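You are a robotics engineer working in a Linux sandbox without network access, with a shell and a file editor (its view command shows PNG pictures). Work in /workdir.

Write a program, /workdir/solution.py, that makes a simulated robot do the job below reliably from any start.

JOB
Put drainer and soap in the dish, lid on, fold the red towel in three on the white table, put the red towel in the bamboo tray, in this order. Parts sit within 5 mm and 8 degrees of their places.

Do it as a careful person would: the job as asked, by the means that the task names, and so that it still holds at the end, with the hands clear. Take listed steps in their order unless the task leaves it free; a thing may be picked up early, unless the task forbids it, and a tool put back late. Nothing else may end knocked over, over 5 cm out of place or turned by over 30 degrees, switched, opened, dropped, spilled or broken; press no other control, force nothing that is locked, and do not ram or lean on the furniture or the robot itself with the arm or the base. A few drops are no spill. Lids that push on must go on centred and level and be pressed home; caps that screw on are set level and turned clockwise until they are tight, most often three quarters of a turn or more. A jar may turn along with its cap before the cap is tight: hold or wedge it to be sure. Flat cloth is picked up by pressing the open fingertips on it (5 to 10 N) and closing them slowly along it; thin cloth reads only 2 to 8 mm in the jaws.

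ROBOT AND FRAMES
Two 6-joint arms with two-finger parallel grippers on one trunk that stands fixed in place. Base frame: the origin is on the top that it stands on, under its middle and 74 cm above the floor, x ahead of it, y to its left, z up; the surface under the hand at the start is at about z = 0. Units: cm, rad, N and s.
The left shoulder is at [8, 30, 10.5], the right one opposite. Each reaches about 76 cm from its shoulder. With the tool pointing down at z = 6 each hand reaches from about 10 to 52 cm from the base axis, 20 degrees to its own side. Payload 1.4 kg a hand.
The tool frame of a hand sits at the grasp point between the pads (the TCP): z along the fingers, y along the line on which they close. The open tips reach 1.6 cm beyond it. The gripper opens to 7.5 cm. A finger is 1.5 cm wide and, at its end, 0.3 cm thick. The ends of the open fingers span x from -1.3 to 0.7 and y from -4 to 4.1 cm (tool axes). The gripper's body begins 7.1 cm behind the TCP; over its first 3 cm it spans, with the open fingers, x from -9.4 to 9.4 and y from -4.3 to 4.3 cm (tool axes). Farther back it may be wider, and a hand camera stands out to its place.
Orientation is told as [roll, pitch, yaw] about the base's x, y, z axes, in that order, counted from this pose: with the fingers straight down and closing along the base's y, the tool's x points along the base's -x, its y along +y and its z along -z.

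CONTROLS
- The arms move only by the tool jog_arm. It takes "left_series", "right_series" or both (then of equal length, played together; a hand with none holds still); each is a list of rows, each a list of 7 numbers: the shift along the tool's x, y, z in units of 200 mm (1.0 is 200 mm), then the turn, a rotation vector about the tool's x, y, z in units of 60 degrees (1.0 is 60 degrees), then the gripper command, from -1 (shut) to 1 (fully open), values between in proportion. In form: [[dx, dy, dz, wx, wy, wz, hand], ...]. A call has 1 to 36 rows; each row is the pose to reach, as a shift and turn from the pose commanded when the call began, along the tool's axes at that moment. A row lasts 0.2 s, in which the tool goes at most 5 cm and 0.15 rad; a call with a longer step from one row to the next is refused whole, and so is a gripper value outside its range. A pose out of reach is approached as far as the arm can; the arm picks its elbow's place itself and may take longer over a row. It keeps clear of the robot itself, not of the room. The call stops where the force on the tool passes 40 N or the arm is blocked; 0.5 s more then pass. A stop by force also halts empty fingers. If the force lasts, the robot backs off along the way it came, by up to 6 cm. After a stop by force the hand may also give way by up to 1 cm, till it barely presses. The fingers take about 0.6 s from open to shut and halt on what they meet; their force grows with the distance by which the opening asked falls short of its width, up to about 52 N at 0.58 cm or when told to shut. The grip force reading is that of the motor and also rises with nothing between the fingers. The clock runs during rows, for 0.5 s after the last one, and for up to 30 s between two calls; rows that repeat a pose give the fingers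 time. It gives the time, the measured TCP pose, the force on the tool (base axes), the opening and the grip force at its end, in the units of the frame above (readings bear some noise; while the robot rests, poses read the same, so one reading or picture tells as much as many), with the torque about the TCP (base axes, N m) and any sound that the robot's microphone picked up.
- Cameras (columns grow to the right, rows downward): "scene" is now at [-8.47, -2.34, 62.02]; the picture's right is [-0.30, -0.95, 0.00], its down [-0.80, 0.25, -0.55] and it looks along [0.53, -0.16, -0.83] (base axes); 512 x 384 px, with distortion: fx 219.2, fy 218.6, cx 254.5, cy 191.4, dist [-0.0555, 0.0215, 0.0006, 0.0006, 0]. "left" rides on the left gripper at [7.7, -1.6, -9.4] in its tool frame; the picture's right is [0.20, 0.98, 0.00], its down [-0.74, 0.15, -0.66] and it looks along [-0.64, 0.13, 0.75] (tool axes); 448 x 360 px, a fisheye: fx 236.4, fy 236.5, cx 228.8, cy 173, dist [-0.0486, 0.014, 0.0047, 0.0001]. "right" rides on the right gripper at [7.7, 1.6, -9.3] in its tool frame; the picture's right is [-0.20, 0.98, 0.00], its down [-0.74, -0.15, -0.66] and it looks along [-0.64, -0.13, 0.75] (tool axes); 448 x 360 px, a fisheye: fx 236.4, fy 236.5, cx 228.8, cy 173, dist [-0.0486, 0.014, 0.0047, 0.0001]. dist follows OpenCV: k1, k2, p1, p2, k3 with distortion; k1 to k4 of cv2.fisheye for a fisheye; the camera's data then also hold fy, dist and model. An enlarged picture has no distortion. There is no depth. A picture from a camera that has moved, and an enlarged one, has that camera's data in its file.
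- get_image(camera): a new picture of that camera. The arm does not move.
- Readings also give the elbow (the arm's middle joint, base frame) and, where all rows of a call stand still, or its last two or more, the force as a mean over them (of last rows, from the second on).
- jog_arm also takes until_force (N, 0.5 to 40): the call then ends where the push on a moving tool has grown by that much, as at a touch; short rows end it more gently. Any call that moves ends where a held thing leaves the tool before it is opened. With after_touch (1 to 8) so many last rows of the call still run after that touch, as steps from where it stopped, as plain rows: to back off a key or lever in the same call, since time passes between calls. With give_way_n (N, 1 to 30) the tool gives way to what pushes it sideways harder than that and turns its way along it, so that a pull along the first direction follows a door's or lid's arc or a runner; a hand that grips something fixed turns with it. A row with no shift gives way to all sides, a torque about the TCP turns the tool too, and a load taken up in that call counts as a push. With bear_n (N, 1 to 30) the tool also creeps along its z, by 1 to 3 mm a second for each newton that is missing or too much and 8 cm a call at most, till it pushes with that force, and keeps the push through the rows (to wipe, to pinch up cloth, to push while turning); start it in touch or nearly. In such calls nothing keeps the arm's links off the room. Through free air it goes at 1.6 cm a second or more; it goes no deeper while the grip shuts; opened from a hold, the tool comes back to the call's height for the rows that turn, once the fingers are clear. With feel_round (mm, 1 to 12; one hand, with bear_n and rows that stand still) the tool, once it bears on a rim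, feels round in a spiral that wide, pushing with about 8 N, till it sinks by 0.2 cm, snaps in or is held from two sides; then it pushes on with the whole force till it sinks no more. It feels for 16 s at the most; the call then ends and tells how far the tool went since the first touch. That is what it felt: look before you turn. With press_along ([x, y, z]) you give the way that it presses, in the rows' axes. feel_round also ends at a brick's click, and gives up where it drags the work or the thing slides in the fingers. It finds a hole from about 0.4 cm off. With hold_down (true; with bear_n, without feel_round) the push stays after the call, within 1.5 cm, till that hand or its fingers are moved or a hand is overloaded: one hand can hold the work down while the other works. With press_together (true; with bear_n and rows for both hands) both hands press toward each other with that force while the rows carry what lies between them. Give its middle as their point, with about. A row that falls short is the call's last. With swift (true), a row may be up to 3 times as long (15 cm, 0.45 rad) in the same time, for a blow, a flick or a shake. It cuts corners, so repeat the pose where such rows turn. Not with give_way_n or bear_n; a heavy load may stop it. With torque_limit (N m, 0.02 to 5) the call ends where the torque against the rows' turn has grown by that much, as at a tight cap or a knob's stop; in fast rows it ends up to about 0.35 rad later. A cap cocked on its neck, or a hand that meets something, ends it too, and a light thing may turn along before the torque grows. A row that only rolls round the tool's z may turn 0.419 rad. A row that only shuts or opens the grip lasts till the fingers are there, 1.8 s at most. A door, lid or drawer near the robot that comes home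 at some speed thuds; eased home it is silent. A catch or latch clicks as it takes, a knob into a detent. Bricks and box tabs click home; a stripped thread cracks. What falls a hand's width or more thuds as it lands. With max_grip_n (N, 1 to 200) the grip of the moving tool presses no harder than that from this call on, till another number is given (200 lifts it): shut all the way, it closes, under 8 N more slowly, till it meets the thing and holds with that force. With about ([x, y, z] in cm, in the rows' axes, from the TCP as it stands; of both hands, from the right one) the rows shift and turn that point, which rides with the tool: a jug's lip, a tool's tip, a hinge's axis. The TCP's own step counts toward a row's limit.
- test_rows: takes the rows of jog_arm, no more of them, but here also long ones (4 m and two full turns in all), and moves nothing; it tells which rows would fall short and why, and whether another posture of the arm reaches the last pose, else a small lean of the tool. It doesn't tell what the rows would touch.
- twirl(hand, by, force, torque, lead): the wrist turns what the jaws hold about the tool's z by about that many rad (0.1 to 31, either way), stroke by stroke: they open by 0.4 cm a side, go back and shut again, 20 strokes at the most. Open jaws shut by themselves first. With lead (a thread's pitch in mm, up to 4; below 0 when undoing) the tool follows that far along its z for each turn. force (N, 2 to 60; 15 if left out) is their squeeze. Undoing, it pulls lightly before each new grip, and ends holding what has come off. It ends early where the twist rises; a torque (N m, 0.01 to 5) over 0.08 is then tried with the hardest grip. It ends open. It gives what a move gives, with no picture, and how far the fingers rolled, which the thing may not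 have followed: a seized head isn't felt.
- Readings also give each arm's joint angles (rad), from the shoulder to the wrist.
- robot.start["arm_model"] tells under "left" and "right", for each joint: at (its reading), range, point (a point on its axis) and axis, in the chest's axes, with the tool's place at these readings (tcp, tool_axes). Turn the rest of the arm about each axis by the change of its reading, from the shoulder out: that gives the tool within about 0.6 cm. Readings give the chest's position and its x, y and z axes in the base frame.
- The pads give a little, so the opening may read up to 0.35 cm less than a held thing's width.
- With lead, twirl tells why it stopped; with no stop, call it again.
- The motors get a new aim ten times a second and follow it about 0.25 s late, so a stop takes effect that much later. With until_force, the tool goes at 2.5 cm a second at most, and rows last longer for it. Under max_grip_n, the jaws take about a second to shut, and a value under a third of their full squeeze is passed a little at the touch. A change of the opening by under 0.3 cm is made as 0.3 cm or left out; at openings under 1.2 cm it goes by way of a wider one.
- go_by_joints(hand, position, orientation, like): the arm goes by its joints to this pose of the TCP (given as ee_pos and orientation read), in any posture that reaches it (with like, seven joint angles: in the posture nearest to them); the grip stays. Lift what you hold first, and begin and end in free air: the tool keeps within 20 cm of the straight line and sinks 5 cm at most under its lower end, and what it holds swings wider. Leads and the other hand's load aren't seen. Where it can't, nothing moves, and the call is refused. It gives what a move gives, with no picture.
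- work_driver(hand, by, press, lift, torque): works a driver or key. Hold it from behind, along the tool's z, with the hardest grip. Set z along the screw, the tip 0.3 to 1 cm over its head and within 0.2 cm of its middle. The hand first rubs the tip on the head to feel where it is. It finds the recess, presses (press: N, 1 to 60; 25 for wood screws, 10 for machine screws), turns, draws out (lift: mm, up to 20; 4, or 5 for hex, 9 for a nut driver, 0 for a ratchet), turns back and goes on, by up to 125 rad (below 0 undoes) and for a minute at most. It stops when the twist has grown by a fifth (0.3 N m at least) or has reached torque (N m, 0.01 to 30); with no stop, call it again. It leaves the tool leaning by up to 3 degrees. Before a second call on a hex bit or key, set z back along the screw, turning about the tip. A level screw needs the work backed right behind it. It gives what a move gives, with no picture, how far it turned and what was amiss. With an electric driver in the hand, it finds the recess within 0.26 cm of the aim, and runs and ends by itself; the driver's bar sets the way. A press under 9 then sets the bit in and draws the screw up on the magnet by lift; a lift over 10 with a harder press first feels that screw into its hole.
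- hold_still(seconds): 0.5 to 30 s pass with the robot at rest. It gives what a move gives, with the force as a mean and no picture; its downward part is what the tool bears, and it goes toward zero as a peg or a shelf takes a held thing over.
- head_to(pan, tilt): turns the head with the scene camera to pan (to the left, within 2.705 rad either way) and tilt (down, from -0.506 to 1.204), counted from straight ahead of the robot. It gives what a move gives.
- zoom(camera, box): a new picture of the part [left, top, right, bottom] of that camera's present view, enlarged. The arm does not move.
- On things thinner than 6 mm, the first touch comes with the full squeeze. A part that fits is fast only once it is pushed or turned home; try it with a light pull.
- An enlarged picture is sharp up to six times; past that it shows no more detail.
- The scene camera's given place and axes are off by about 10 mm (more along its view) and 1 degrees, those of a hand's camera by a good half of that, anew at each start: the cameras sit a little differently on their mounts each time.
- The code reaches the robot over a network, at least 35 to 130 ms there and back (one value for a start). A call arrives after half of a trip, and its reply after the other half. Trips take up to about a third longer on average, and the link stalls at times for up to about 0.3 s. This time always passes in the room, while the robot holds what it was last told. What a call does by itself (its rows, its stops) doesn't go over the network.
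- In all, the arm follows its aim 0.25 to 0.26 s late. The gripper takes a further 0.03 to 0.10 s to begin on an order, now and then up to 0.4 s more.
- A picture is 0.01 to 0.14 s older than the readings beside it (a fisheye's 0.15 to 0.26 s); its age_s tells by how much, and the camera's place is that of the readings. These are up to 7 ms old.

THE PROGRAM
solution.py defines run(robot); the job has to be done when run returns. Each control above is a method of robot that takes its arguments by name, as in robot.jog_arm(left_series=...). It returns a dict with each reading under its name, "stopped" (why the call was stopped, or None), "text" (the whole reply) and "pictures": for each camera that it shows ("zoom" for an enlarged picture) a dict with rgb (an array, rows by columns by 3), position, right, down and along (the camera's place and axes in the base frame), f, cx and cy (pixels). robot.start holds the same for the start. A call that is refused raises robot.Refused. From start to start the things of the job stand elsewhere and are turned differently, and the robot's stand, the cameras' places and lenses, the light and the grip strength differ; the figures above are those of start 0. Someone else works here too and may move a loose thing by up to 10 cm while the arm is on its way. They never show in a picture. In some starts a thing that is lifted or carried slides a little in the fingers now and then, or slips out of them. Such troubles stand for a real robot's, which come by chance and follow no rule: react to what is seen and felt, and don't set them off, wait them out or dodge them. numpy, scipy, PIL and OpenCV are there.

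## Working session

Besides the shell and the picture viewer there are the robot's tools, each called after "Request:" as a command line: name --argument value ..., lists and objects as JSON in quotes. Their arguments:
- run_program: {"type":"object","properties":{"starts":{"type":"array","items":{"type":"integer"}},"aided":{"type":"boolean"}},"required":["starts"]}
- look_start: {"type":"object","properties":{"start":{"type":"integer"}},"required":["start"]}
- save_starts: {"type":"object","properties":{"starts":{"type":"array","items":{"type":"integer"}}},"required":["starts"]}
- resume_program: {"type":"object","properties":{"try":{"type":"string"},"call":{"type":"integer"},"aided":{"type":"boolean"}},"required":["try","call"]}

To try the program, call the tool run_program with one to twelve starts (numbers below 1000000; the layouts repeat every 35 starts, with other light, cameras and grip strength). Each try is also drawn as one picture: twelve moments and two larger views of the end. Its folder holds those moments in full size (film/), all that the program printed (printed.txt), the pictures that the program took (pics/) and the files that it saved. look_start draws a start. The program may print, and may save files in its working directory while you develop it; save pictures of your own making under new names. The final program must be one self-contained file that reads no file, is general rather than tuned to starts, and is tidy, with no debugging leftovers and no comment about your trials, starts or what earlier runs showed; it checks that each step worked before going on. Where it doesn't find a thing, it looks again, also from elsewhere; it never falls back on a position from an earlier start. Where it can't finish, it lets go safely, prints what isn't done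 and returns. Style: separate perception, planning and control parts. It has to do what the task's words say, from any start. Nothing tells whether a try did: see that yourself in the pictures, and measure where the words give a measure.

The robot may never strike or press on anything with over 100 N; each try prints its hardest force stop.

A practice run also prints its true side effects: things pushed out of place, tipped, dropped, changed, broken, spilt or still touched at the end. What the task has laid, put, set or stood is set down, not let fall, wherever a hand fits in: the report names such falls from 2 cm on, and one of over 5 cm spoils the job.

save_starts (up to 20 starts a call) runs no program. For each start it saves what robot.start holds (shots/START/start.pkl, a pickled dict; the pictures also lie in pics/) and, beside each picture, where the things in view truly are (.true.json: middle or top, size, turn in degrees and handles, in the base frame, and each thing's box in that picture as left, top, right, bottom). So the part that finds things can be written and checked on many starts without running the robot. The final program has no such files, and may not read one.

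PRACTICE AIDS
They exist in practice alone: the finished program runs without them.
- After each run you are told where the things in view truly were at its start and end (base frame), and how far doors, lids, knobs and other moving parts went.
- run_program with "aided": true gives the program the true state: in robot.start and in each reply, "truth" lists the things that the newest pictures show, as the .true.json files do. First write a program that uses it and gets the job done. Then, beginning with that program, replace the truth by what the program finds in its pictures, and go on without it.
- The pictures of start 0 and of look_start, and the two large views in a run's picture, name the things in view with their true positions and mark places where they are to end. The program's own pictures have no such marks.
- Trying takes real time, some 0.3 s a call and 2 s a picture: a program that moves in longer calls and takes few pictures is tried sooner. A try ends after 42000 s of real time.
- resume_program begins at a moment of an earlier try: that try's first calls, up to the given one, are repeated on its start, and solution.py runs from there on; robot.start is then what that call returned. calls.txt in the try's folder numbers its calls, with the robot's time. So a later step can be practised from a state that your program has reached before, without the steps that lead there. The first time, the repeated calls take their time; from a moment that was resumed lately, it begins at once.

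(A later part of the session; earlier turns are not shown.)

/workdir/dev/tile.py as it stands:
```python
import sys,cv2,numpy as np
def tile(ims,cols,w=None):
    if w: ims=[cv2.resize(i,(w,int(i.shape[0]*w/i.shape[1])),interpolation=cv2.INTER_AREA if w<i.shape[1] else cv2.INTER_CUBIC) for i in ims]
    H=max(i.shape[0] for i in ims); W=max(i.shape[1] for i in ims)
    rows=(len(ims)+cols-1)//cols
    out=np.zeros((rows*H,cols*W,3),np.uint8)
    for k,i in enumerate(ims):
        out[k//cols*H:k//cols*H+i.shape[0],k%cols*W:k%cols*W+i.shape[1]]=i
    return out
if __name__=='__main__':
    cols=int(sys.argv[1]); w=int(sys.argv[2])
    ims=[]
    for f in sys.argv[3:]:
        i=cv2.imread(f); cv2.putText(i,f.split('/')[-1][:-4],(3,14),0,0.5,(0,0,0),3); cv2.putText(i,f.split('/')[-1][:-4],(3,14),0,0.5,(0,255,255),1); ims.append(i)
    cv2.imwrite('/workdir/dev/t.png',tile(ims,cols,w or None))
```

Request:
run_program --starts '[616,617,618,619,620,621,622,623,624,625,626,627]'

```text
start 616: the program ran to its end; ended at 304 s after 230 calls; force stops 0; side effects: none; picture: runs/078_start616/film.png
truly, at the start (base frame, cm): teal soap dish middle [19.3, -46.3, 0.7], turned 12.0 degrees; slatted soap drainer middle [49.5, -34.2, 0.7], turned 48.0 degrees; purple soap bar middle [45.0, -21.5, 1.0], turned 3.0 degrees; teal china lid middle [25.6, -28.6, 3.2], turned 146.0 degrees; red towel middle [37.4, -4.5, 2.0], its own corners [[43.8, 8.5, 0.8], [31.1, -1.1, 0.3], [27.8, -8.1, 3.0], [49.1, -10.4, 0.3]], 27% lying open; white table top [26.8, -3.4, 0.0], turned 90.0 degrees; bamboo tray inside top [39.8, 30.3, 0.6], turned 105.0 degrees; bamboo tray middle [39.8, 30.3, 1.4], turned 105.0 degrees
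truly, at the end (base frame, cm): teal soap dish middle [19.4, -46.7, 0.7], turned 12.0 degrees; teal china lid middle [19.4, -46.8, 3.7], turned -168.0 degrees; red towel middle [40.1, 31.4, 1.8], its own corners [[27.9, 20.1, 0.9], [56.4, 28.9, 1.5], [50.8, 43.1, 0.9], [25.9, 36.9, 0.9]], 33% lying open; white table top [26.8, -3.4, 0.0], turned 90.0 degrees; bamboo tray inside top [39.9, 30.3, 0.6], turned -74.0 degrees; bamboo tray middle [39.9, 30.3, 1.4], turned -74.0 degrees
The job is done.

start 617: the program ran to its end; ended at 324 s after 246 calls; force stops 0; side effects: none; picture: runs/078_start617/film.png
truly, at the start (base frame, cm): teal soap dish middle [40.7, -32.2, 0.7], turned 68.0 degrees; slatted soap drainer middle [54.8, -23.7, 0.7], turned -55.0 degrees; purple soap bar middle [40.3, -18.0, 1.0], turned 157.0 degrees; teal china lid middle [19.0, -24.3, 3.2], turned 99.0 degrees; red towel middle [36.9, 2.7, 1.9], its own corners [[49.1, 10.4, 0.3], [33.4, 8.9, 0.4], [17.2, -0.2, 3.1], [43.8, -9.5, 0.3]], 32% lying open; white table top [31.4, 6.0, 0.0], turned 81.0 degrees; bamboo tray inside top [47.0, 38.8, 0.6], turned 67.0 degrees; bamboo tray middle [47.0, 38.8, 1.4], turned 67.0 degrees
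truly, at the end (base frame, cm): teal soap dish middle [40.2, -32.0, 0.7], turned 68.0 degrees; teal china lid middle [40.2, -31.9, 3.7], turned 68.0 degrees; red towel middle [48.1, 38.0, 1.4], its own corners [[64.8, 40.3, 1.0], [37.2, 50.3, 1.2], [31.7, 35.9, 0.9], [58.1, 25.4, 0.9]], 35% lying open; white table top [31.4, 6.0, 0.0], turned 81.0 degrees; bamboo tray inside top [48.0, 39.2, 0.6], turned 69.0 degrees
The job is done.

start 618: the program ran to its end; ended at 290 s after 227 calls; force stops 0; side effects: none; picture: runs/078_start618/film.png
truly, at the start (base frame, cm): teal soap dish middle [36.0, -46.4, 0.7], turned -13.0 degrees; slatted soap drainer middle [46.2, -26.5, 0.7], turned 51.0 degrees; purple soap bar middle [25.2, -23.8, 1.0], turned 13.0 degrees; teal china lid middle [18.4, -41.6, 3.2], turned 88.0 degrees; red towel middle [29.5, -4.9, 2.0], its own corners [[42.0, 2.5, 0.9], [26.1, 1.1, 0.3], [10.3, -6.3, 2.5], [37.0, -16.3, 0.3]], 29% lying open; white table top [23.5, -1.0, 0.0], turned 84.0 degrees; bamboo tray inside top [39.5, 37.2, 0.6], turned 102.0 degrees; bamboo tray middle [39.5, 37.2, 1.4], turned 102.0 degrees; succulent middle [-10.9, -58.7, 5.3], turned 84.0 degrees
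truly, at the end (base frame, cm): teal soap dish middle [36.1, -46.4, 0.7], turned -13.0 degrees; teal china lid middle [36.3, -46.3, 3.7], turned 168.0 degrees; red towel middle [41.6, 37.3, 1.7], its own corners [[53.6, 48.1, 2.6], [25.5, 39.9, 2.3], [31.3, 24.4, 0.9], [58.1, 35.3, 0.9]], 34% lying open; white table top [23.5, -1.0, 0.0], turned 84.0 degrees; bamboo tray inside top [40.7, 37.9, 0.6], turned 105.0 degrees; bamboo tray middle [40.7, 37.9, 1.4], turned 105.0 degrees
The job is done.

start 619: the program ran to its end; ended at 314 s after 235 calls; force stops 0; side effects: none; picture: runs/078_start619/film.png
truly, at the start (base frame, cm): teal soap dish middle [39.0, -50.8, 0.7], turned -43.0 degrees; slatted soap drainer middle [19.6, -24.3, 0.7], turned 81.0 degrees; purple soap bar middle [51.4, -26.9, 1.0], turned 135.0 degrees; teal china lid middle [12.3, -48.5, 3.2], turned 62.0 degrees; red towel middle [34.0, -12.0, 1.9], its own corners [[45.4, -3.4, 0.3], [30.3, -5.8, 0.3], [14.8, -16.6, 3.2], [42.4, -23.3, 0.3]], 32% lying open; white table top [26.1, -8.2, 0.0], turned 77.0 degrees; bamboo tray inside top [44.7, 19.2, 0.6], turned 67.0 degrees; bamboo tray middle [44.7, 19.2, 1.4], turned 67.0 degrees; lint roller middle [9.1, 53.0, 2.6], turned 81.0 degrees
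truly, at the end (base frame, cm): teal soap dish middle [39.0, -50.8, 0.7], turned -43.0 degrees; teal china lid middle [39.2, -50.8, 3.7], turned 137.0 degrees; red towel middle [42.3, 17.3, 1.6], its own corners [[59.0, 18.5, 1.3], [31.9, 30.6, 0.9], [27.7, 19.1, 1.0], [52.6, 4.3, 0.9]], 35% lying open; white table top [26.1, -8.2, 0.0], turned 77.0 degrees; bamboo tray inside top [43.5, 18.9, 0.6], turned 65.0 degrees
The job is done.

start 620: the program ran to its end; ended at 316 s after 245 calls; force stops 0; side effects: none; picture: runs/078_start620/film.png
truly, at the start (base frame, cm): teal soap dish middle [40.1, -33.0, 0.7], turned -32.0 degrees; slatted soap drainer middle [50.9, -3.3, 0.7], turned -68.0 degrees; purple soap bar middle [40.4, -15.5, 1.0], turned -3.0 degrees; teal china lid middle [23.5, -23.4, 3.2], turned -118.0 degrees; red towel middle [36.5, 8.3, 1.9], its own corners [[47.4, 16.9, 0.3], [32.1, 13.7, 0.3], [26.8, 10.2, 3.6], [44.5, -2.5, 0.3]], 28% lying open; white table top [26.9, 9.5, 0.0], turned 84.0 degrees; bamboo tray inside top [39.4, 36.4, 0.6], turned 84.0 degrees; bamboo tray middle [39.4, 36.4, 1.4], turned 84.0 degrees
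truly, at the end (base frame, cm): teal soap dish middle [40.5, -32.5, 0.7], turned -31.0 degrees; teal china lid middle [40.7, -32.5, 3.7], turned 149.0 degrees; red towel middle [41.0, 36.1, 1.6], its own corners [[56.0, 42.6, 2.0], [27.6, 45.3, 0.9], [26.8, 27.7, 0.9], [55.5, 27.6, 0.9]], 36% lying open; white table top [26.9, 9.5, 0.0], turned 84.0 degrees; bamboo tray inside top [40.5, 37.0, 0.6], turned 86.0 degrees
The job is done.

start 621: the program ran to its end; ended at 1273 s after 675 calls; force stops 0; side effects: none; picture: runs/078_start621/film.png
truly, at the start (base frame, cm): teal soap dish middle [26.8, 7.2, 0.7], turned 145.0 degrees; slatted soap drainer middle [42.6, -14.2, 0.7], turned -50.0 degrees; purple soap bar middle [32.8, -5.0, 1.0], turned -18.0 degrees; teal china lid middle [21.4, -15.1, 3.2], turned 0.0 degrees; red towel middle [49.5, 18.4, 2.1], its own corners [[63.7, 17.4, 0.6], [49.8, 25.3, 0.3], [42.3, 27.7, 3.6], [48.5, 5.8, 0.3]], 25% lying open; white table top [41.7, 24.4, 0.0], turned 47.0 degrees; bamboo tray inside top [70.5, 52.0, 0.6], turned 40.0 degrees; bamboo tray middle [70.5, 52.0, 1.4], turned 40.0 degrees
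truly, at the end (base frame, cm): teal soap dish middle [26.8, 7.1, 0.7], turned 145.0 degrees; teal china lid middle [26.7, 7.1, 3.7], turned -35.0 degrees; red towel middle [70.4, 51.4, 1.7], its own corners [[74.3, 36.3, 0.9], [56.1, 58.1, 0.9], [65.6, 67.1, 3.0], [85.6, 45.7, 3.1]], 34% lying open; white table top [41.7, 24.4, 0.0], turned 47.0 degrees; bamboo tray inside top [70.6, 53.0, 0.6], turned 42.0 degrees
The job is done.

start 622: the program ran to its end; ended at 778 s after 430 calls; force stops 0; side effects: none; picture: runs/078_start622/film.png
truly, at the start (base frame, cm): teal soap dish middle [37.1, -43.3, 0.7], turned 68.0 degrees; slatted soap drainer middle [53.7, -29.5, 0.7], turned -57.0 degrees; purple soap bar middle [50.9, -17.5, 1.0], turned 160.0 degrees; teal china lid middle [25.6, -24.8, 3.2], turned -76.0 degrees; red towel middle [37.8, 2.7, 2.0], its own corners [[46.5, 9.6, 3.8], [36.9, 10.8, 0.3], [18.3, 3.7, 0.3], [38.0, -9.8, 0.3]], 29% lying open; white table top [27.3, 1.2, 0.0], turned 83.0 degrees; bamboo tray inside top [41.6, 25.1, 0.6], turned 67.0 degrees; bamboo tray middle [41.6, 25.1, 1.4], turned 67.0 degrees
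truly, at the end (base frame, cm): teal soap dish middle [37.3, -43.3, 0.7], turned 68.0 degrees; teal china lid middle [37.4, -43.5, 3.7], turned -112.0 degrees; red towel middle [42.1, 23.8, 1.7], its own corners [[30.1, 35.0, 3.1], [57.8, 25.9, 1.0], [52.8, 11.7, 1.0], [25.9, 20.8, 1.2]], 33% lying open; white table top [27.3, 1.2, 0.0], turned 83.0 degrees; bamboo tray inside top [41.5, 25.1, 0.6], turned 65.0 degrees; bamboo tray middle [41.5, 25.1, 1.4], turned 65.0 degrees
The job is done.

start 623: the program ran to its end; ended at 325 s after 262 calls; force stops 0; side effects: none; picture: runs/078_start623/film.png
truly, at the start (base frame, cm): teal soap dish middle [23.2, -22.3, 0.7], turned 86.0 degrees; slatted soap drainer middle [33.8, -9.9, 0.7], turned 153.0 degrees; purple soap bar middle [15.5, 3.0, 1.0], turned -143.0 degrees; teal china lid middle [12.3, -8.9, 3.2], turned 68.0 degrees; red towel middle [38.9, 11.1, 2.0], its own corners [[53.1, 12.9, 1.2], [38.3, 18.2, 0.3], [30.9, 18.2, 3.1], [39.3, -2.3, 0.3]], 27% lying open; white table top [26.3, 22.7, 0.0], turned 58.0 degrees; bamboo tray inside top [47.0, 55.8, 0.6], turned 71.0 degrees; bamboo tray middle [47.0, 55.8, 1.4], turned 71.0 degrees
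truly, at the end (base frame, cm): teal soap dish middle [22.7, -22.4, 0.7], turned 86.0 degrees; teal china lid middle [22.9, -22.6, 3.7], turned 86.0 degrees; red towel middle [48.9, 53.6, 1.8], its own corners [[64.6, 56.0, 1.8], [37.5, 65.0, 1.7], [33.6, 51.4, 0.9], [57.4, 42.6, 0.9]], 34% lying open; white table top [26.3, 22.7, 0.0], turned 58.0 degrees; bamboo tray inside top [47.4, 55.3, 0.6], turned 71.0 degrees
The job is done.

start 624: the program ran to its end; ended at 330 s after 262 calls; force stops 0; side effects: none; picture: runs/078_start624/film.png
truly, at the start (base frame, cm): teal soap dish middle [38.8, -20.3, 0.7], turned 63.0 degrees; slatted soap drainer middle [46.5, -34.6, 0.7], turned -176.0 degrees; purple soap bar middle [50.8, -11.5, 1.0], turned 75.0 degrees; teal china lid middle [29.4, -39.2, 3.2], turned -87.0 degrees; red towel middle [39.7, 3.2, 2.0], its own corners [[52.5, 9.5, 0.9], [36.9, 9.7, 0.3], [29.9, 6.4, 3.1], [44.7, -8.2, 0.3]], 27% lying open; white table top [27.1, 3.9, 0.0], turned 80.0 degrees; bamboo tray inside top [40.3, 41.5, 0.6], turned 90.0 degrees; bamboo tray middle [40.3, 41.5, 1.4], turned 90.0 degrees
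truly, at the end (base frame, cm): teal soap dish middle [38.8, -20.3, 0.7], turned 63.0 degrees; teal china lid middle [38.9, -20.5, 3.7], turned -117.0 degrees; red towel middle [39.6, 39.3, 1.5], its own corners [[54.6, 46.9, 2.6], [25.2, 46.9, 0.9], [25.6, 30.8, 0.9], [54.4, 34.2, 0.9]], 35% lying open; white table top [27.1, 3.9, 0.0], turned 80.0 degrees; bamboo tray inside top [39.7, 41.4, 0.6], turned 91.0 degrees
The job is done.

start 625: the program ran to its end; ended at 294 s after 229 calls; force stops 0; side effects: none; picture: runs/078_start625/film.png
truly, at the start (base frame, cm): teal soap dish middle [33.6, -38.5, 0.7], turned 44.0 degrees; slatted soap drainer middle [53.8, -10.3, 0.7], turned -162.0 degrees; purple soap bar middle [36.0, -23.5, 1.0], turned -100.0 degrees; teal china lid middle [17.7, -7.0, 3.2], turned -51.0 degrees; red towel middle [33.1, 7.8, 2.0], its own corners [[44.3, 17.0, 0.4], [28.8, 13.4, 0.3], [13.8, 2.6, 2.3], [41.9, -1.9, 0.3]], 29% lying open; white table top [27.6, 9.5, 0.0], turned 84.0 degrees; bamboo tray inside top [37.6, 50.0, 0.6], turned 82.0 degrees; bamboo tray middle [37.6, 50.0, 1.4], turned 82.0 degrees
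truly, at the end (base frame, cm): teal soap dish middle [33.9, -39.0, 0.7], turned 45.0 degrees; teal china lid middle [33.9, -39.3, 3.7], turned -135.0 degrees; red towel middle [34.8, 48.7, 1.6], its own corners [[50.0, 53.6, 3.0], [21.2, 57.9, 3.0], [19.5, 43.2, 0.9], [47.8, 38.7, 1.1]], 33% lying open; white table top [27.6, 9.5, 0.0], turned 84.0 degrees; bamboo tray inside top [36.3, 50.4, 0.6], turned 82.0 degrees
The job is done.

start 626: the program ran to its end; ended at 348 s after 276 calls; force stops 0; side effects: none; picture: runs/078_start626/film.png
truly, at the start (base frame, cm): teal soap dish middle [16.5, -13.5, 0.7], turned -15.0 degrees; slatted soap drainer middle [36.0, 2.1, 0.7], turned 9.0 degrees; purple soap bar middle [29.8, 14.1, 1.0], turned 44.0 degrees; teal china lid middle [8.8, 12.9, 3.2], turned -20.0 degrees; red towel middle [50.6, 12.9, 2.0], its own corners [[61.6, 3.2, 1.1], [55.4, 18.3, 0.3], [41.9, 31.0, 0.9], [42.4, 2.5, 0.3]], 30% lying open; white table top [45.2, 27.8, 0.0], turned 34.0 degrees; bamboo tray inside top [70.4, 37.1, 0.6], turned 54.0 degrees; bamboo tray middle [70.4, 37.1, 1.4], turned 54.0 degrees
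truly, at the end (base frame, cm): teal soap dish middle [16.5, -13.5, 0.7], turned -15.0 degrees; teal china lid middle [16.4, -13.3, 3.7], turned -15.0 degrees; red towel middle [69.5, 35.0, 1.6], its own corners [[85.9, 32.5, 1.9], [62.0, 49.7, 1.2], [53.5, 36.6, 0.9], [77.7, 20.6, 0.9]], 34% lying open; white table top [45.2, 27.8, 0.0], turned 34.0 degrees; bamboo tray inside top [70.4, 36.8, 0.6], turned 53.0 degrees
The job is done.

start 627: the program ran to its end; ended at 291 s after 234 calls; force stops 0; side effects: none; picture: runs/078_start627/film.png
truly, at the start (base frame, cm): teal soap dish middle [35.9, -27.7, 0.7], turned 5.0 degrees; slatted soap drainer middle [54.3, -23.5, 0.7], turned -164.0 degrees; purple soap bar middle [35.5, -14.2, 1.0], turned 21.0 degrees; teal china lid middle [21.1, -15.3, 3.2], turned 82.0 degrees; red towel middle [36.9, 5.1, 2.0], its own corners [[48.7, 13.6, 0.8], [32.7, 10.6, 0.3], [26.0, 6.1, 3.2], [45.4, -5.1, 0.3]], 28% lying open; white table top [28.6, 7.4, 0.0], turned 85.0 degrees; bamboo tray inside top [37.4, 39.3, 0.6], turned 86.0 degrees; bamboo tray middle [37.4, 39.3, 1.4], turned 86.0 degrees
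truly, at the end (base frame, cm): teal soap dish middle [35.9, -27.7, 0.7], turned 5.0 degrees; teal china lid middle [35.9, -27.7, 3.7], turned 4.0 degrees; red towel middle [39.4, 39.9, 1.7], its own corners [[55.1, 44.9, 2.4], [26.3, 49.9, 1.2], [25.2, 32.1, 0.9], [52.9, 31.0, 0.9]], 33% lying open; white table top [28.6, 7.4, 0.0], turned 85.0 degrees; bamboo tray inside top [38.6, 39.6, 0.6], turned 85.0 degrees; bamboo tray middle [38.6, 39.6, 1.4], turned 85.0 degrees
The job is done.
```

```bash
cd /workdir/dev; cat t107.py; python3 t107.py 078; python3 - <<'E'
import numpy as np
C={616:[[27.9, 20.1, 0.9], [56.4, 28.9, 1.5], [50.8, 43.1, 0.9], [25.9, 36.9, 0.9]],
617:[[64.8, 40.3, 1.0], [37.2, 50.3, 1.2], [31.7, 35.9, 0.9], [58.1, 25.4, 0.9]],
618:[[53.6, 48.1, 2.6], [25.5, 39.9, 2.3], [31.3, 24.4, 0.9], [58.1, 35.3, 0.9]],
619:[[59.0, 18.5, 1.3], [31.9, 30.6, 0.9], [27.7, 19.1, 1.0], [52.6, 4.3, 0.9]],
620:[[56.0, 42.6, 2.0], [27.6, 45.3, 0.9], [26.8, 27.7, 0.9], [55.5, 27.6, 0.9]],
621:[[74.3, 36.3, 0.9], [56.1, 58.1, 0.9], [65.6, 67.1, 3.0], [85.6, 45.7, 3.1]],
622:[[30.1, 35.0, 3.1], [57.8, 25.9, 1.0], [52.8, 11.7, 1.0], [25.9, 20.8, 1.2]],
623:[[64.6, 56.0, 1.8], [37.5, 65.0, 1.7], [33.6, 51.4, 0.9], [57.4, 42.6, 0.9]],
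624:[[54.6, 46.9, 2.6], [25.2, 46.9, 0.9], [25.6, 30.8, 0.9], [54.4, 34.2, 0.9]],
625:[[50.0, 53.6, 3.0], [21.2, 57.9, 3.0], [19.5, 43.2, 0.9], [47.8, 38.7, 1.1]],
626:[[85.9, 32.5, 1.9], [62.0, 49.7, 1.2], [53.5, 36.6, 0.9], [77.7, 20.6, 0.9]],
627:[[55.1, 44.9, 2.4], [26.3, 49.9, 1.2], [25.2, 32.1, 0.9], [52.9, 31.0, 0.9]]}
for k,c in C.items():
    c=np.array(c); d=lambda a,b: round(float(np.linalg.norm(c[a]-c[b])),1)
    print(k,'long',d(0,1),d(2,3),'short',d(0,3),d(1,2))
E
```

```text
# clean runs: stack before the carry, head check, end: t107.py RUNPREFIX
from lib import *
ims=[]
for d in sorted(glob.glob(f'/workdir/runs/{sys.argv[1]}_*')):
    F=sorted(glob.glob(d+'/pics/*.png')); kind=[f.split('_')[-1][:-4] for f in F]
    red=lambda f: colour_mask(cv2.imread(f)[...,::-1].astype(np.float32)/255,'red').mean()
    r=max(k for k in range(len(F)-2) if kind[k] in HANDS and kind[k+1]=='scene' and any(kind[j]=='right' for j in range(k-2,k+1)))
    a=r
    while kind[a] in HANDS: a-=1
    e=max(k for k in range(len(F)-5,len(F)) if kind[k]=='zoom' and red(F[k])>0.07)
    for k in (a,r+2,e): ims.append(label(cv2.resize(cv2.imread(F[k]),(300,225)),d[-3:]+' '+os.path.basename(F[k])[:3]))
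show(ims,6)
616 long 29.8 25.7 short 16.9 15.3
617 long 29.4 28.4 short 16.3 15.4
618 long 29.3 28.9 short 13.7 16.6
619 long 29.7 29.0 short 15.6 12.2
620 long 28.5 28.7 short 15.0 17.6
621 long 28.4 29.3 short 14.9 13.3
622 long 29.2 28.4 short 14.9 15.1
623 long 28.6 25.4 short 15.2 14.2
624 long 29.4 29.0 short 12.8 16.1
625 long 29.1 28.7 short 15.2 14.9
626 long 29.5 29.0 short 14.5 15.6
627 long 29.3 27.7 short 14.2 17.8
```

View /workdir/dev/t.png

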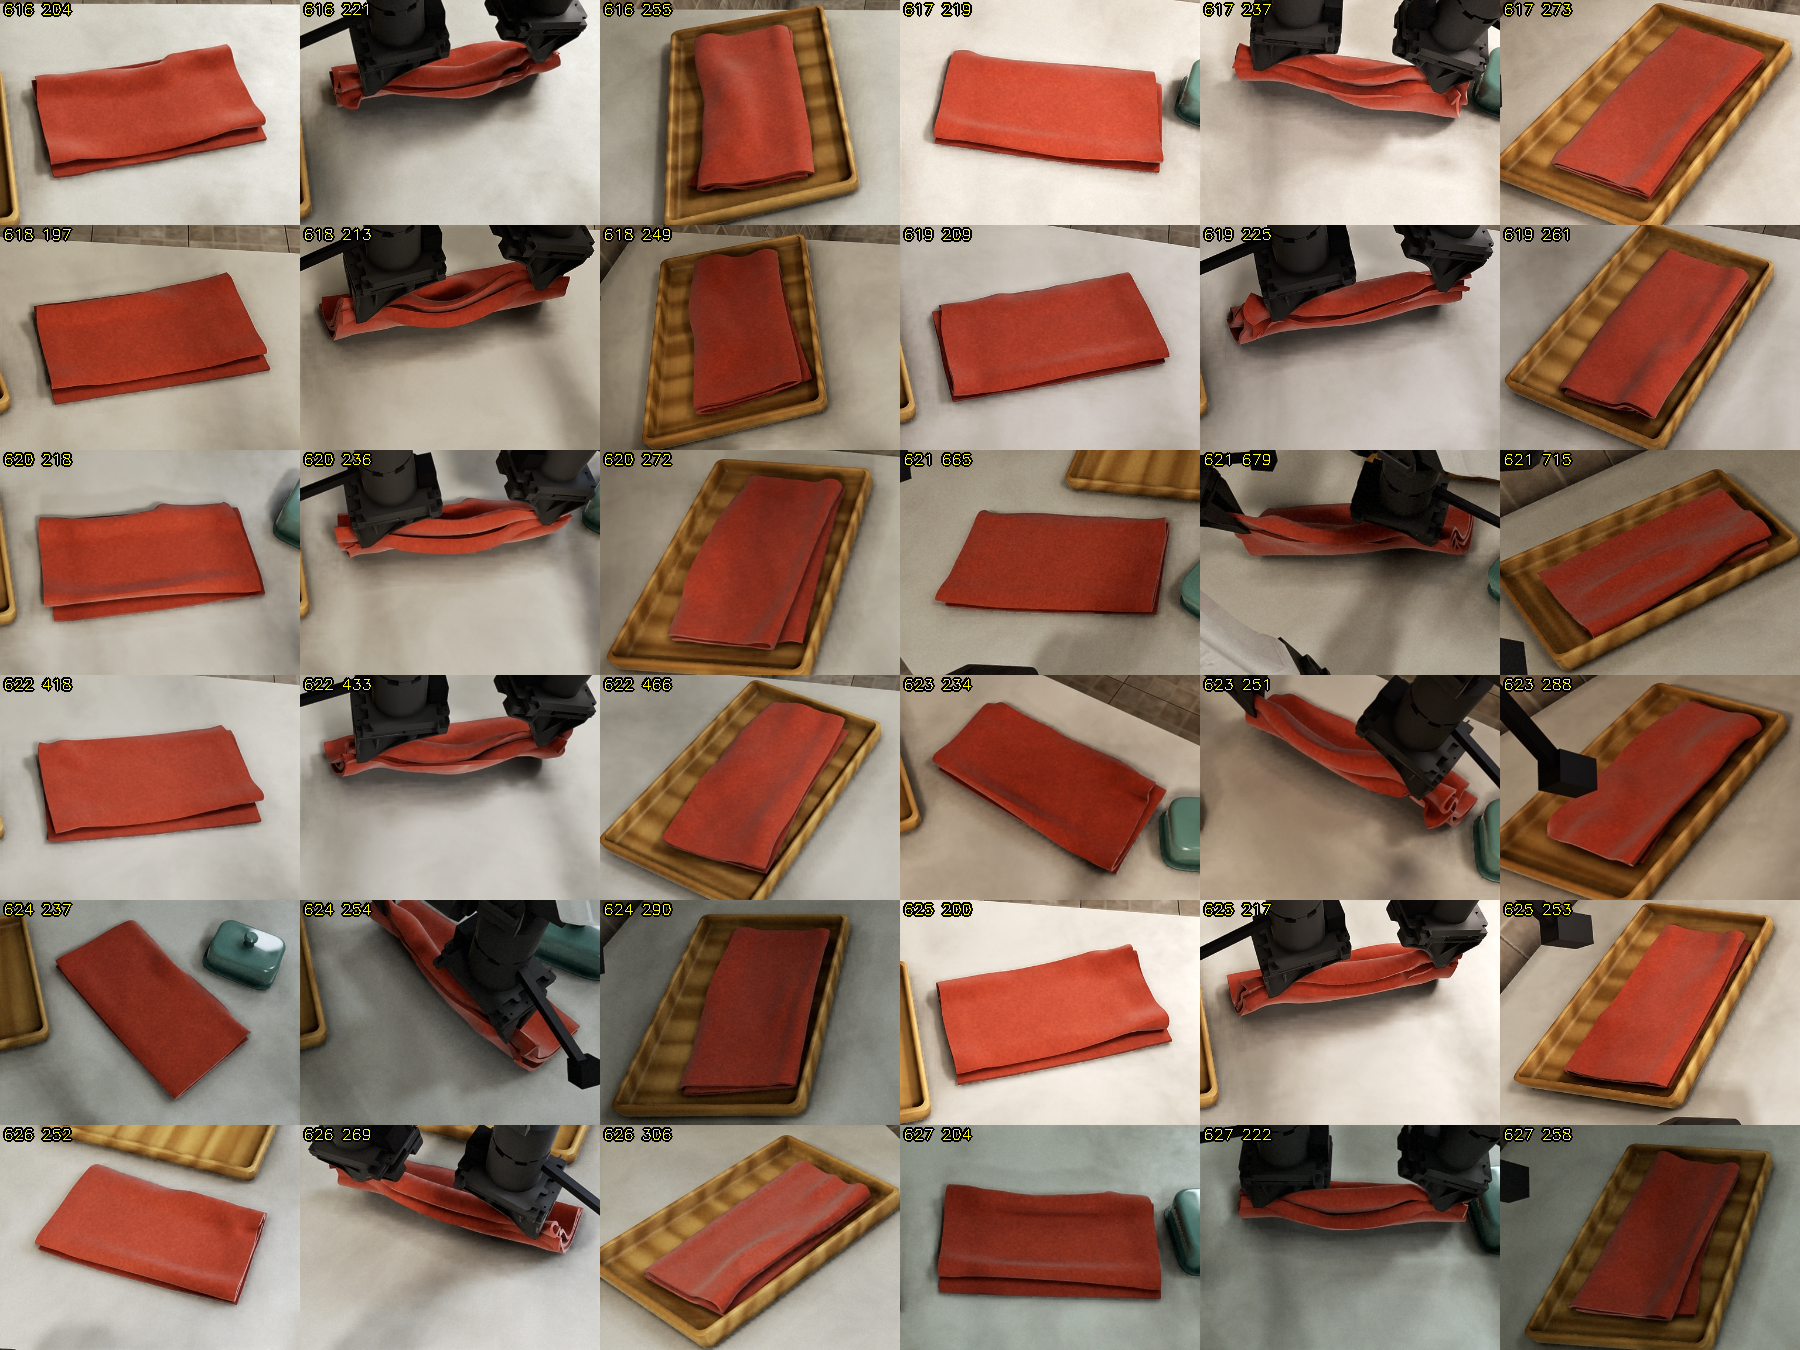

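```bash
cd /workdir/runs; head -30 078_start616/calls.txt | cut -c1-220; for d in 078_*; do echo $d $(cat $d/printed.txt | tr '\n' ' ') ; grep -i -c "stop" $d/calls.txt; done; ls 078_start616; ls 078_start616/pics | head -150 | tr '\n' ' '
```

```text
1 3.0 s jog_arm
2 4.2 s head_to
3 4.3 s get_image
4 4.4 s zoom
5 4.6 s zoom
6 4.8 s get_image
7 6.7 s get_image
8 6.9 s zoom
9 7.1 s zoom
10 7.3 s zoom
11 7.5 s zoom
12 7.8 s zoom
13 8.0 s zoom
14 11.3 s jog_arm
15 11.4 s get_image
16 12.3 s jog_arm
17 12.4 s get_image
18 13.4 s jog_arm
19 15.6 s jog_arm
20 16.8 s jog_arm
21 16.8 s get_image
22 21.1 s jog_arm
23 21.2 s get_image
24 22.6 s jog_arm
25 22.7 s get_image
26 23.8 s jog_arm
27 23.8 s get_image
28 24.9 s jog_arm
29 26.1 s jog_arm
30 26.1 s get_image
078_start616 The job is done.
0
078_start617 The job is done.
0
078_start618 The job is done.
0
078_start619 The job is done.
0
078_start620 The job is done.
0
078_start621 The job is done.
0
078_start622 The job is done.
0
078_start623 The job is done.
0
078_start624 The job is done.
0
078_start625 The job is done.
0
078_start626 The job is done.
0
078_start627 The job is done.
0
calls.txt
film
film.png
pics
printed.txt
solution.py
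000_left.json 000_left.png 000_right.json 000_right.png 000_scene.json 000_scene.png 003_scene.json 003_scene.png 004_zoom.json 004_zoom.png 005_zoom.json 005_zoom.png 006_scene.json 006_scene.png 007_scene.json 007_scene.png 008_zoom.json 008_zoom.png 009_zoom.json 009_zoom.png 010_zoom.json 010_zoom.png 011_zoom.json 011_zoom.png 012_zoom.json 012_zoom.png 013_zoom.json 013_zoom.png 015_right.json 015_right.png 018_right.json 018_right.png 022_right.json 022_right.png 025_right.json 025_right.png 027_right.json 027_right.png 029_right.json 029_right.png 032_right.json 032_right.png 035_scene.json 035_scene.png 036_zoom.json 036_zoom.png 037_zoom.json 037_zoom.png 038_scene.json 038_scene.png 039_zoom.json 039_zoom.png 040_zoom.json 040_zoom.png 041_zoom.json 041_zoom.png 042_scene.json 042_scene.png 043_zoom.json 043_zoom.png 045_right.json 045_right.png 047_right.json 047_right.png 052_right.json 052_right.png 055_right.json 055_right.png 057_right.json 057_right.png 059_right.json 059_right.png 061_right.json 061_right.png 064_right.json 064_right.png 067_right.json 067_right.png 070_scene.json 070_scene.png 071_zoom.json 071_zoom.png 072_zoom.json 072_zoom.png 073_scene.json 073_scene.png 074_zoom.json 074_zoom.png 075_zoom.json 075_zoom.png 076_zoom.json 076_zoom.png 079_right.json 079_right.png 082_right.json 082_right.png 084_right.json 084_right.png 089_right.json 089_right.png 091_right.json 091_right.png 094_right.json 094_right.png 096_right.json 096_right.png 101_right.json 101_right.png 103_scene.json 103_scene.png 104_zoom.json 104_zoom.png 105_zoom.json 105_zoom.png 106_scene.json 106_scene.png 107_zoom.json 107_zoom.png 108_zoom.json 108_zoom.png 109_scene.json 109_scene.png 110_zoom.json 110_zoom.png 112_left.json 112_left.png 127_scene.json 127_scene.png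 128_zoom.json 128_zoom.png 129_zoom.json 129_zoom.png 130_scene.json 130_scene.png 131_zoom.json 131_zoom.png 136_left.json 136_left.png 137_right.json 137_right.png 152_scene.json 152_scene.png 153_zoom.json 153_zoom.png 154_zoom.json 154_zoom.png 155_scene.json 155_scene.png 156_zoom.json 156_zoom.png 
```

```bash
cd /workdir/dev; cat src/60_job.py
```

```text
# ======================================================================================================================
# The job: getting about and looking round
# ======================================================================================================================

class Workplace:
    """The robot at its table: moves the hands through free air and keeps the scene up to date."""

    HEAD_TILT = 1.0

    def __init__(self, robot):
        self.arms = Arms(robot)
        self.eyes = Eyes(self.arms)
        self.scene = None
        self.pan = None

    def begin(self):
        """Draws both arms back, sets the scene camera right and finds the table."""
        self.play({hand: np.linspace(self.arms.joints(hand), PARKED, 30) for hand in HANDS}, OPEN)
        self.turn_head(0.0)
        if not self.eyes.calibrate_scene():
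            self.eyes.calibrate_scene()
        self.scene = Scene(find_table(self.eyes.look("scene")))
        note('table', self.scene.table[0], np.degrees(yaw_of(self.scene.table)), self.eyes.correction['scene'])

    def turn_head(self, pan):
        if pan != self.pan:
            self.arms.call("head_to", pan=pan, tilt=self.HEAD_TILT)
            self.pan = pan

    def play(self, paths, opening):
        """Moves the arms together along paths of joint angles."""
        count = int(max(rows_needed(hand, path)[-1] for hand, path in paths.items())) + 1
        poses = {hand: [(*forward(hand, joints), opening) for joints in spread_over(hand, path, count)]
                 for hand, path in paths.items()}
        if not self.arms.follow(poses):
            raise Failed("an arm was stopped on its way")
        for hand in self.arms.unsure & set(paths):
            self.arms.resync(hand, paths[hand])

    def travel(self, hand, joints, opening, scene=None):
        """Takes an empty hand to these joint angles, round all that is known to be in the way."""
        if joints is None or joint_room(joints) < 0:
            raise Failed(f"the {hand} hand cannot reach its aim")
        self.arms.check_aim(hand)
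        start, other = inverse(hand, *self.arms.aim[hand]), other_hand(hand)
        start = self.arms.joints(hand) if joint_room(start) < -0.05 else start
        if np.abs(joints - start).max() > 0.03:
            path = joint_path(hand, start, joints, opening, Obstacles(scene or self.scene),
                              arm_spheres(other, self.arms.joints(other), OPEN))
            if path is None:
                raise Failed(f"the {hand} arm finds no free way")
            self.play({hand: path}, opening)

    def park(self, swing=0.0):
        """Draws the arms back, swung outward by this angle, the one that is farther from there first."""
        goal = PARKED - [swing, 0, 0, 0, 0, 0]
        for hand in sorted(HANDS, key=lambda hand: -np.abs(self.arms.joints(hand) - goal).sum()):
            self.travel(hand, goal, OPEN)

    def viewpoints(self):
        """Brings one camera after another into place: the head's past the arms, then those of the hands."""
        for swing, pan in ((0.0, 0.0), (0.9, 0.0), (-0.5, 0.0), (0.9, -0.6), (0.9, 0.6)):
            self.park(swing)
            self.turn_head(pan)
            yield "scene"
        for hand, swing in itertools.product(HANDS[::-1], (0.8, 0.0, -0.8)):
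            self.park()
            self.travel(hand, LOOKOUT - [swing, 0, 0, 0, 0, 0], OPEN)
            yield hand

    def survey(self, needed, optional=()):
        """Finds the towel and these things, the needed ones from as many viewpoints as it takes.

        A doubtful sighting of a needed thing counts only if it is the best from three viewpoints.
        """
        scene, doubtful = self.scene, {shape: NOT_SEEN for shape in THINGS if shape in (*needed, *optional)}
        for count, camera in enumerate(self.viewpoints(), 1):
            whole = self.eyes.look(camera)
            for shape in list(doubtful):
                doubtful[shape] = best_fit(doubtful[shape], find_thing(self.eyes, camera, whole, shape, scene))
                if doubtful[shape][1] > BEYOND_DOUBT[shape]:
                    scene.poses[shape], _ = doubtful.pop(shape)
                    doubtful.update({other: NOT_SEEN for other in doubtful if other.material == shape.material})
            if count == 1:
                overview, scene.cloth = whole, cloth_points(whole, scene.table)
            sighted = {shape: pose for shape, (pose, _) in doubtful.items() if pose}
            missing = [shape for shape in needed if shape in doubtful and (count < 3 or shape not in sighted)]
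            scene.poses.update({} if missing else sighted)
            scene.clutter = find_clutter(overview, scene)
            if not missing:
                return
        raise Failed(f"the {missing[0].name} is nowhere to be seen")


# ======================================================================================================================
# The job: the soap dish
# ======================================================================================================================

class Assembly:
    """Puts the drainer, the soap and the lid in their places."""

    ORDER = (DRAINER, SOAP, LID)
    GRIP_FORCE = 25

    def __init__(self, workplace):
        self.place, self.arms, self.eyes = workplace, workplace.arms, workplace.eyes
        self.held, self.misses = None, 0

    def run(self, seated=0):
        """Moves one part after another until both a hand's camera and the head's show them all in their places."""
        scene = self.place.scene
        for _ in range(24):
            shape = next((later for later in self.ORDER[:seated:-1] if scene.on_dish(later)), self.ORDER[seated])
            try:
                error = self.move(shape, shape is self.ORDER[seated] and not scene.on_dish(LID))
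            except Failed as reason:
                note('failed', reason)
                error = self.let_go()
            self.look()
            note('seat error', shape.name, scene.seat_error(shape), error, truth_error(shape))
            tolerance = HANDLING[shape].tolerance
            if error is not None and self.close_enough((error + scene.seat_error(shape)) / 2, tolerance):
                seated += 1
            while not all(map(self.still_seated, self.ORDER[:seated])) and not scene.on_dish(LID):
                seated -= 1
            if seated == len(self.ORDER):
                return
        raise Failed(f"the {self.ORDER[seated].name} is not in its place")

    def look(self):
        """Finds the dish and those parts that no other one covers."""
        self.place.survey((LID,), (DISH,))
        if not self.place.scene.on_dish(LID):
            self.place.survey((SOAP, DISH), (DRAINER,))
            if not self.place.scene.on_dish(SOAP):
                self.place.survey((DRAINER,))

    @staticmethod
    def close_enough(error, limit):
        return np.linalg.norm(error[:2]) < limit and abs(error[2]) < limit / 4

    def still_seated(self, shape):
        return self.close_enough(self.place.scene.seat_error(shape), 0.9)

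    def move(self, shape, into_dish):
        """Takes a part to the dish or to a spare place. If it now sits in the dish, tells how far off it is."""
        scene = self.place.scene
        free = shape is LID or (self.misses < 3 and (scene.in_dish(shape) or not scene.on_dish(shape)))
        transfer = free and plan_transfer(shape, scene, into_dish)
        if not transfer:
            return self.make_room(shape)
        note('plan', shape.name, transfer.hand, np.arccos(-transfer.grip[1][2, 2]), transfer.width, transfer.into_dish)
        dish = self.preview(transfer) if shape is LID and transfer.into_dish else None
        self.take(shape, transfer)
        return self.seat(shape, dish) if transfer.into_dish else self.set_aside(shape, transfer.goal)

    def make_room(self, shape):
        """For a part that can't be moved as things stand: takes the lid away, or draws the part into the clear."""
        scene, self.misses = self.place.scene, 0
        if shape is LID:
            raise Failed("no hand can move the lid")
        lid_is_near = distance(scene.poses[LID][0], scene.poses[DISH][0]) < 12.5
        if lid_is_near and (scene.in_dish(shape) or room_round(shape, scene) > 2.5):
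            self.move(LID, False)
        else:
            self.nudge(shape, *plan_nudge(shape, scene))

    def nudge(self, shape, hand, rot, shift):
        """Presses the shut fingers on the part and draws it along."""
        scene = self.place.scene
        note('nudge', shape.name, hand, np.arccos(-rot[2, 2]), shift)
        touching = tcp_for(raised(scene.poses[shape], shape.height)[0], rot), rot
        self.place.travel(hand, inverse(hand, *raised(touching, HOVER)), OPEN)
        seen = fit_by_hand(self.eyes.look(hand), shape, scene.poses, 2.0, ASKEW, sure=0.3)
        touching = tcp_for(placed(shape.height * UP, seen), rot), rot
        self.arms.set_jaws([hand], 0.0)
        self.arms.settle({hand: raised(touching, 0.8)}, shift=1.0)
        path = [within_reach(hand, (touching[0] + share * (shift - 0.5 * UP), rot)) for share in np.linspace(0, 1.3, 6)]
        self.arms.follow({hand: [pressing(hand, pose, 7.0) for pose in path[:1] + path]}, shift=0.8)
        note('nudged', self.arms.pose(hand)[0] - touching[0], self.arms.reading[hand + '_wrist_force'])
        self.arms.settle({hand: within_reach(hand, raised(self.arms.pose(hand), HOVER))}, shift=1.5)

    def preview(self, transfer):
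        """The dish as the hand sees it from where it will hold the lid, which then hides most of it."""
        hand, scene = transfer.hand, transfer.scene
        high, low = (compose((at_height(transfer.goal[0], height), transfer.goal[1]), transfer.grip)
                     for height in (HANDLING[LID].over_dish, ABOVE_RIM))
        self.place.travel(hand, inverse(hand, *high), OPEN, scene)
        self.arms.settle({hand: low})
        return fit_by_hand(self.eyes.look(hand), DISH, scene.poses, 2.0)

    def take(self, shape, transfer):
        """Grips the part where the hand's camera shows it, and lifts it."""
        hand, poses, start = transfer.hand, dict(transfer.scene.poses), transfer.scene.poses[shape]
        self.misses += 1
        if transfer.scene.in_dish(shape):
            transfer.grip = raised(transfer.grip, max(ABOVE_RIM - lowest_tip(compose(start, transfer.grip)), 0))
        self.place.travel(hand, reaching(hand, raised(compose(start, transfer.grip), HOVER), 0.3), OPEN, transfer.scene)
        self.straddle(transfer, poses)
        self.arms.set_jaws([hand], 0.0, max_grip_n=self.GRIP_FORCE)
        self.held = transfer
        if not self.holding():
            self.release()
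            raise Failed(f"the fingers did not close on the {shape.name}")
        near_dish, self.misses = distance(start[0], poses[DISH][0]) < 12, 0
        height = HANDLING[shape].over_dish if near_dish else HANDLING[shape].carry_height
        self.arms.settle({hand: raised(self.arms.pose(hand), height - start[0][2])})
        transfer.grip = compose(inverted(self.in_hand(shape, self.eyes.look(hand), poses[DISH])), self.arms.pose(hand))

    def straddle(self, transfer, poses):
        """Centres the open fingers over the part by the hand's camera, and lowers them to either side of it."""
        shape, hand, trim = transfer.shape, transfer.hand, np.zeros(3)
        spread = ASKEW if transfer.scene.on_dish(shape) else IN_AIR
        for count in range(6):
            poses[shape] = fit_by_hand(self.eyes.look(hand), shape, poses, 0.0 if count else 2.0, spread)
            goal = compose(poses[shape], transfer.grip)
            goal = within_reach(hand, goal) if spread is ASKEW else goal
            sideways = at_height(goal[0] - self.arms.pose(hand)[0], 0.0) @ goal[1][:, 1]
            if count and abs(sideways) < 0.22 * (transfer.opening - transfer.width):
                break
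            trim = self.arms.approach(hand, (*raised(goal, 1.8), transfer.opening), trim, shift=2.0)
        for _ in range(3):
            trim = self.arms.approach(hand, goal, trim, shift=2.0)
            miss = np.linalg.norm(self.arms.pose(hand)[0] - goal[0])
            note('at grip', self.arms.pose(hand)[0] - goal[0], count)
            if miss < 0.45:
                break
        if miss > 0.9:
            self.arms.settle({hand: within_reach(hand, raised(self.arms.pose(hand), HOVER))})
            raise Failed(f"the fingers do not get round the {shape.name}")

    def holding(self):
        note('width', self.arms.width(self.held.hand), self.arms.reading[self.held.hand + '_gripper_force'])
        return self.arms.squeezes(self.held.hand) and abs(self.arms.width(self.held.hand) - self.held.width) < 0.7

    def held_pose(self):
        return compose(self.arms.pose(self.held.hand), inverted(self.held.grip))

    def in_hand(self, shape, view, dish):
        """Where the picture shows the part that is in the fingers."""
        if not self.holding():
            raise Failed(f"the {shape.name} has slipped")
        return fit_by_hand(view, shape, {**self.held.scene.poses, shape: self.held_pose(), DISH: dish}, 0.0, IN_HAND)

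    def carry(self, shape, *goals):
        """Takes the held part to the first of these poses that it can get to."""
        held = self.held
        path = first_found(carry_path(shape, held.hand, held.grip, self.held_pose(), goal, held.scene, most_lean=0.12)
                           for goal in goals)
        if path is None:
            raise Failed(f"there is no way to carry the {shape.name}")
        if not self.arms.track({held.hand: path}, shift=3.0):
            raise Failed(f"carrying the {shape.name} was cut short")

    def seat(self, shape, previewed):
        """Carries the part over the dish, lines it up by the hand's camera, sets it down and looks how it sits."""
        transfer, handling = self.held, HANDLING[shape]
        hand, dish = transfer.hand, previewed or transfer.scene.poses[DISH]
        spare = [(dish[0] + (handling.over_dish + by) * UP, transfer.goal[1]) for by in (1.0, 0.5, 0.0)]
        self.carry(shape, *spare, (at_height(transfer.goal[0], handling.over_dish), transfer.goal[1]))
        stage, trim = 0, np.zeros(3)
        for count in range(16):
            view = self.eyes.look(hand)
            part = self.in_hand(shape, view, dish)
            dish = fit_by_hand(view, DISH, {DISH: previewed or dish, shape: part}, 0.0 if count or previewed else 1.6,
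                               REVISITED if previewed else NEXT_SIGHT if count else FIRST_SIGHT)
            tool, off = self.arms.pose(hand), distance(compose(inverted(dish), part)[0], (0, 0))
            note('relative', compose(inverted(dish), part)[0], np.degrees(wrap(yaw_of(part) - yaw_of(dish), np.pi)), 'true', truth_error(shape))
            stage = stage + 1 if off < (0.5, 0.2, 0.2)[stage] + 0.015 * count else 0
            if stage == 3:
                break
            bottom = max(SEAT[shape] - 0.05, ABOVE_RIM - lowest_tip(compose(inverted(part), tool)))
            goal = lined_up(tool, part, dish, (handling.last_check + 1.0, handling.last_check, bottom)[stage])
            trim = self.arms.approach(hand, goal, trim * [1, 1, stage < 2], shift=0.8)
        else:
            raise Failed(f"the {shape.name} cannot be lined up")
        if shape is LID:
            self.rock(hand, goal)
        self.release()
        self.place.scene.poses[shape] = transfer.goal
        return seating_error(self.eyes.look(hand), shape, dish)

    def rock(self, hand, pose):
        """Presses lightly and goes round in a small circle, so that the lid finds its way over the rim."""
        middle, rot = pressing(hand, forward(hand, reaching(hand, pose, 0.16)), 2.5)
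        ring = 0.42 * at_height(direction(np.arange(0, 7.1, 0.785)), 0)
        self.arms.track({hand: [within_reach(hand, (middle + step, rot)) for step in (0, *ring, 0)]})

    def set_aside(self, shape, goal):
        self.carry(shape, (at_height(goal[0], HANDLING[shape].carry_height), goal[1]))
        self.arms.settle({self.held.hand: compose(raised(goal, -0.3), self.held.grip)}, shift=1.0)
        self.release()
        self.place.scene.poses[shape] = goal

    def release(self):
        """Opens the fingers and lifts them; where something keeps them from opening, tries again a little higher."""
        hand, self.held = self.held.hand, None
        opening = min(self.arms.width(hand) + 1.9, OPEN)
        for _ in range(4):
            self.arms.set_jaws([hand], opening)
            if self.arms.width(hand) > opening - 0.7:
                break
            note('blocked', self.arms.width(hand))
            self.arms.set_jaws([hand], 0.0)
            self.arms.settle({hand: raised(self.arms.pose(hand), 0.35)})
        self.arms.settle({hand: raised(self.arms.pose(hand), HOVER)}, shift=1.5, max_grip_n=200)

    def let_go(self):
        """After a mishap: sets down what is still in the fingers, on a free place nearby."""
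        if self.held and self.arms.squeezes(self.held.hand):
            shape, now = self.held.shape, self.held_pose()
            scene = replace(self.held.scene, poses={**self.held.scene.poses, shape: now})
            for xy in spare_places(shape, scene, now[0])[:20]:
                try:
                    return self.set_aside(shape, standing(xy, yaw_of(now)))
                except Failed:
                    continue
        if self.held:
            self.release()
```

```bash
cd /workdir/dev; cat lib.py | head -60; for d in ../runs/078_*; do echo -n "${d: -3} "; ls $d/pics/*.png | sed 's/.*_\([a-z]\)[a-z]*.png/\1/' | tr -d '\n' | cut -c1-230; echo; done
```

```text
import glob,pickle,json,sys,os
sys.path.insert(0,'/workdir/dev')
for _f in sorted(glob.glob('/workdir/dev/'+os.environ.get('SRC','src')+'/*.py')): exec(compile(open(_f).read(),_f,'exec'))
from tile import tile
np.set_printoptions(precision=2,suppress=True,linewidth=170)
def note(*a): pass
def shot(n):
    s=pickle.load(open(f'/workdir/shots/{n}/start.pkl','rb')); s['truth']=json.load(open(f'/workdir/shots/{n}/pics/000_scene.true.json'))['things']; return s
def rpose(r,h): return np.array(r[h+'_ee_pos']),Rotation.from_euler('xyz',r[h+'_orientation']).as_matrix()@DOWN
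def bgr(v): return np.ascontiguousarray(v.rgb[...,::-1])
def dots(im,P,c=(0,255,255),r=1):
    for p in np.reshape(P,(-1,2)):
        if np.all(np.abs(p)<5000): cv2.circle(im,tuple((p*16).astype(int).tolist()),int(r*16),c,-1,cv2.LINE_AA,4)
def poly(im,P,c=(0,255,255),closed=True): cv2.polylines(im,[(np.clip(P,-3000,3000)*16).astype(np.int32)],closed,c,1,cv2.LINE_AA,4)
def label(im,t): cv2.putText(im,str(t),(3,14),0,0.5,(0,0,0),3); cv2.putText(im,str(t),(3,14),0,0.5,(0,255,255),1); return im
def show(ims,cols,w=None): cv2.imwrite('/workdir/dev/t.png',tile(ims,cols,w))
def runlog(d):
    st,log=pickle.load(open(f'/workdir/runs/{d}/log.pkl','rb'))
    for e in log:
        for p in e[-1].get('pictures',{}).values():
            if p['rgb'].ndim<3: p['rgb']=cv2.imdecode(p['rgb'],1)
    return st,log
def u8(v): return np.ascontiguousarray((np.clip(v.rgb,0,1)*255).astype(np.uint8)[...,::-1])
def find(T,key): return next((t for t in T if key in t['name'] and 'inside' not in t['name']),None)
def keep_fit(*a): pass
def truth_error(s): return None
616 lrsszzsszzzzzzrrrrrrrszzszzzszrrrrrrrrrszzszzzrrrrrrrrszzszzszlszzszlrszzszlrszszszzszlszzszlrszszzszszlszszzszsz

617 lrsszzsszzzzzrrrrrrrrrszzszzzszrrrrrrrrszzszzzrrrrrrrszzszzzrrrrrrrrrrszzszzszlrszzszlrszszszzszlszzszlrszszzszszlszszzszsz

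618 lrsszzsszzzzzzrrszzszzzzszrrrrrrrszzszzzszrrrrrrrszzszzzrrrrrrrrszzszzszlrszzszlrszszszzszlszzszlrszszzszszlszszzszsz

619 lrsszzsszzzzzrrrrrrrrszzszzzszrrrrrrrrrrszzszzzrrrrrrrrszzszzszlszzszlrszzszlrszszszzszlszzszlrszszzszszlszszzszsz

620 lrsszzsszzzzzlllszzszzzszrrrrrrrszzszzzszrrrrrrrszzszzzrrrrrrrrrrrrrrszzszzszlrszzszlrszszszzszlszzszlrszszzszszlszszzszsz

621 lrsszzsszzzzzrrrrrrrszzszzzszllszzszzzzszrrrrrrrszzszzzrrrrrrrrszzszzszlrszzzzszlrszszszszszzzzzszrszzzszllszzzszllrszzzszlrszzzzszlrszzzzzszlrszzzszlszzszlrszzzzszrszzzzzszlrszzszrszzszlszzzzzszlrszzszlrszzzszllszzzzzszlszzszlrsz

622 lrsszzsszzzzzrrrrrrrrszzszzzszrrrrrrrrszzszzzrrrrrrrrszzszzszlszzszlrszzszrszzszlrllszzszlrszzszlszzszlrszzszrszzszlrszzszlrszzszlrszszszszszzszlrszszszzszlszzszlrszszzszszlszszzszsz

623 lrsszzsszzzzzzrrrszzszzzzszrrrrrrrrrszzszzzszrrrrrrrrrrrrszzzszzzrrrrrrrrrrrrszzszzszlrszzszlrszszszzszlszzszlrszszzszszlszszzszsz

624 lrsszzsszzzzzrrrrrrrszzszzzszrrrszzszzzszrrrrrrrrrszzszzzrrrrrrrrrrszzszzszlszzszlrszzszlrszszszzszlszzszlrszszzszszlszszzszsz

625 lrsszzsszzzzzrrrrrrrrrrrrrszzszzzszrrrrrrrszzszzzrrrrrrrrrrrrszzszzszlrszzszlrszszszzszlszzszlrszszzszszlszszzszsz

626 lrsszzsszzzzzzrrrrrrrszzszzzszlllszzszzzszlllszzszzzzszrrrrrrrrrrrszzszzzrrrrrrrrrrrrszzszzszlrszzzszlrszszszzzszlszzzszlrszszzszszlszszzzszsz

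627 lrsszzsszzzzzrrszzszzzzszrrrrrrrrrszzszzzszrrrrrrrszzszzzrrrrrrrrrrszzszzszlrszzszlrszszszzszlszzszlrszszzszszlszszzszsz
```

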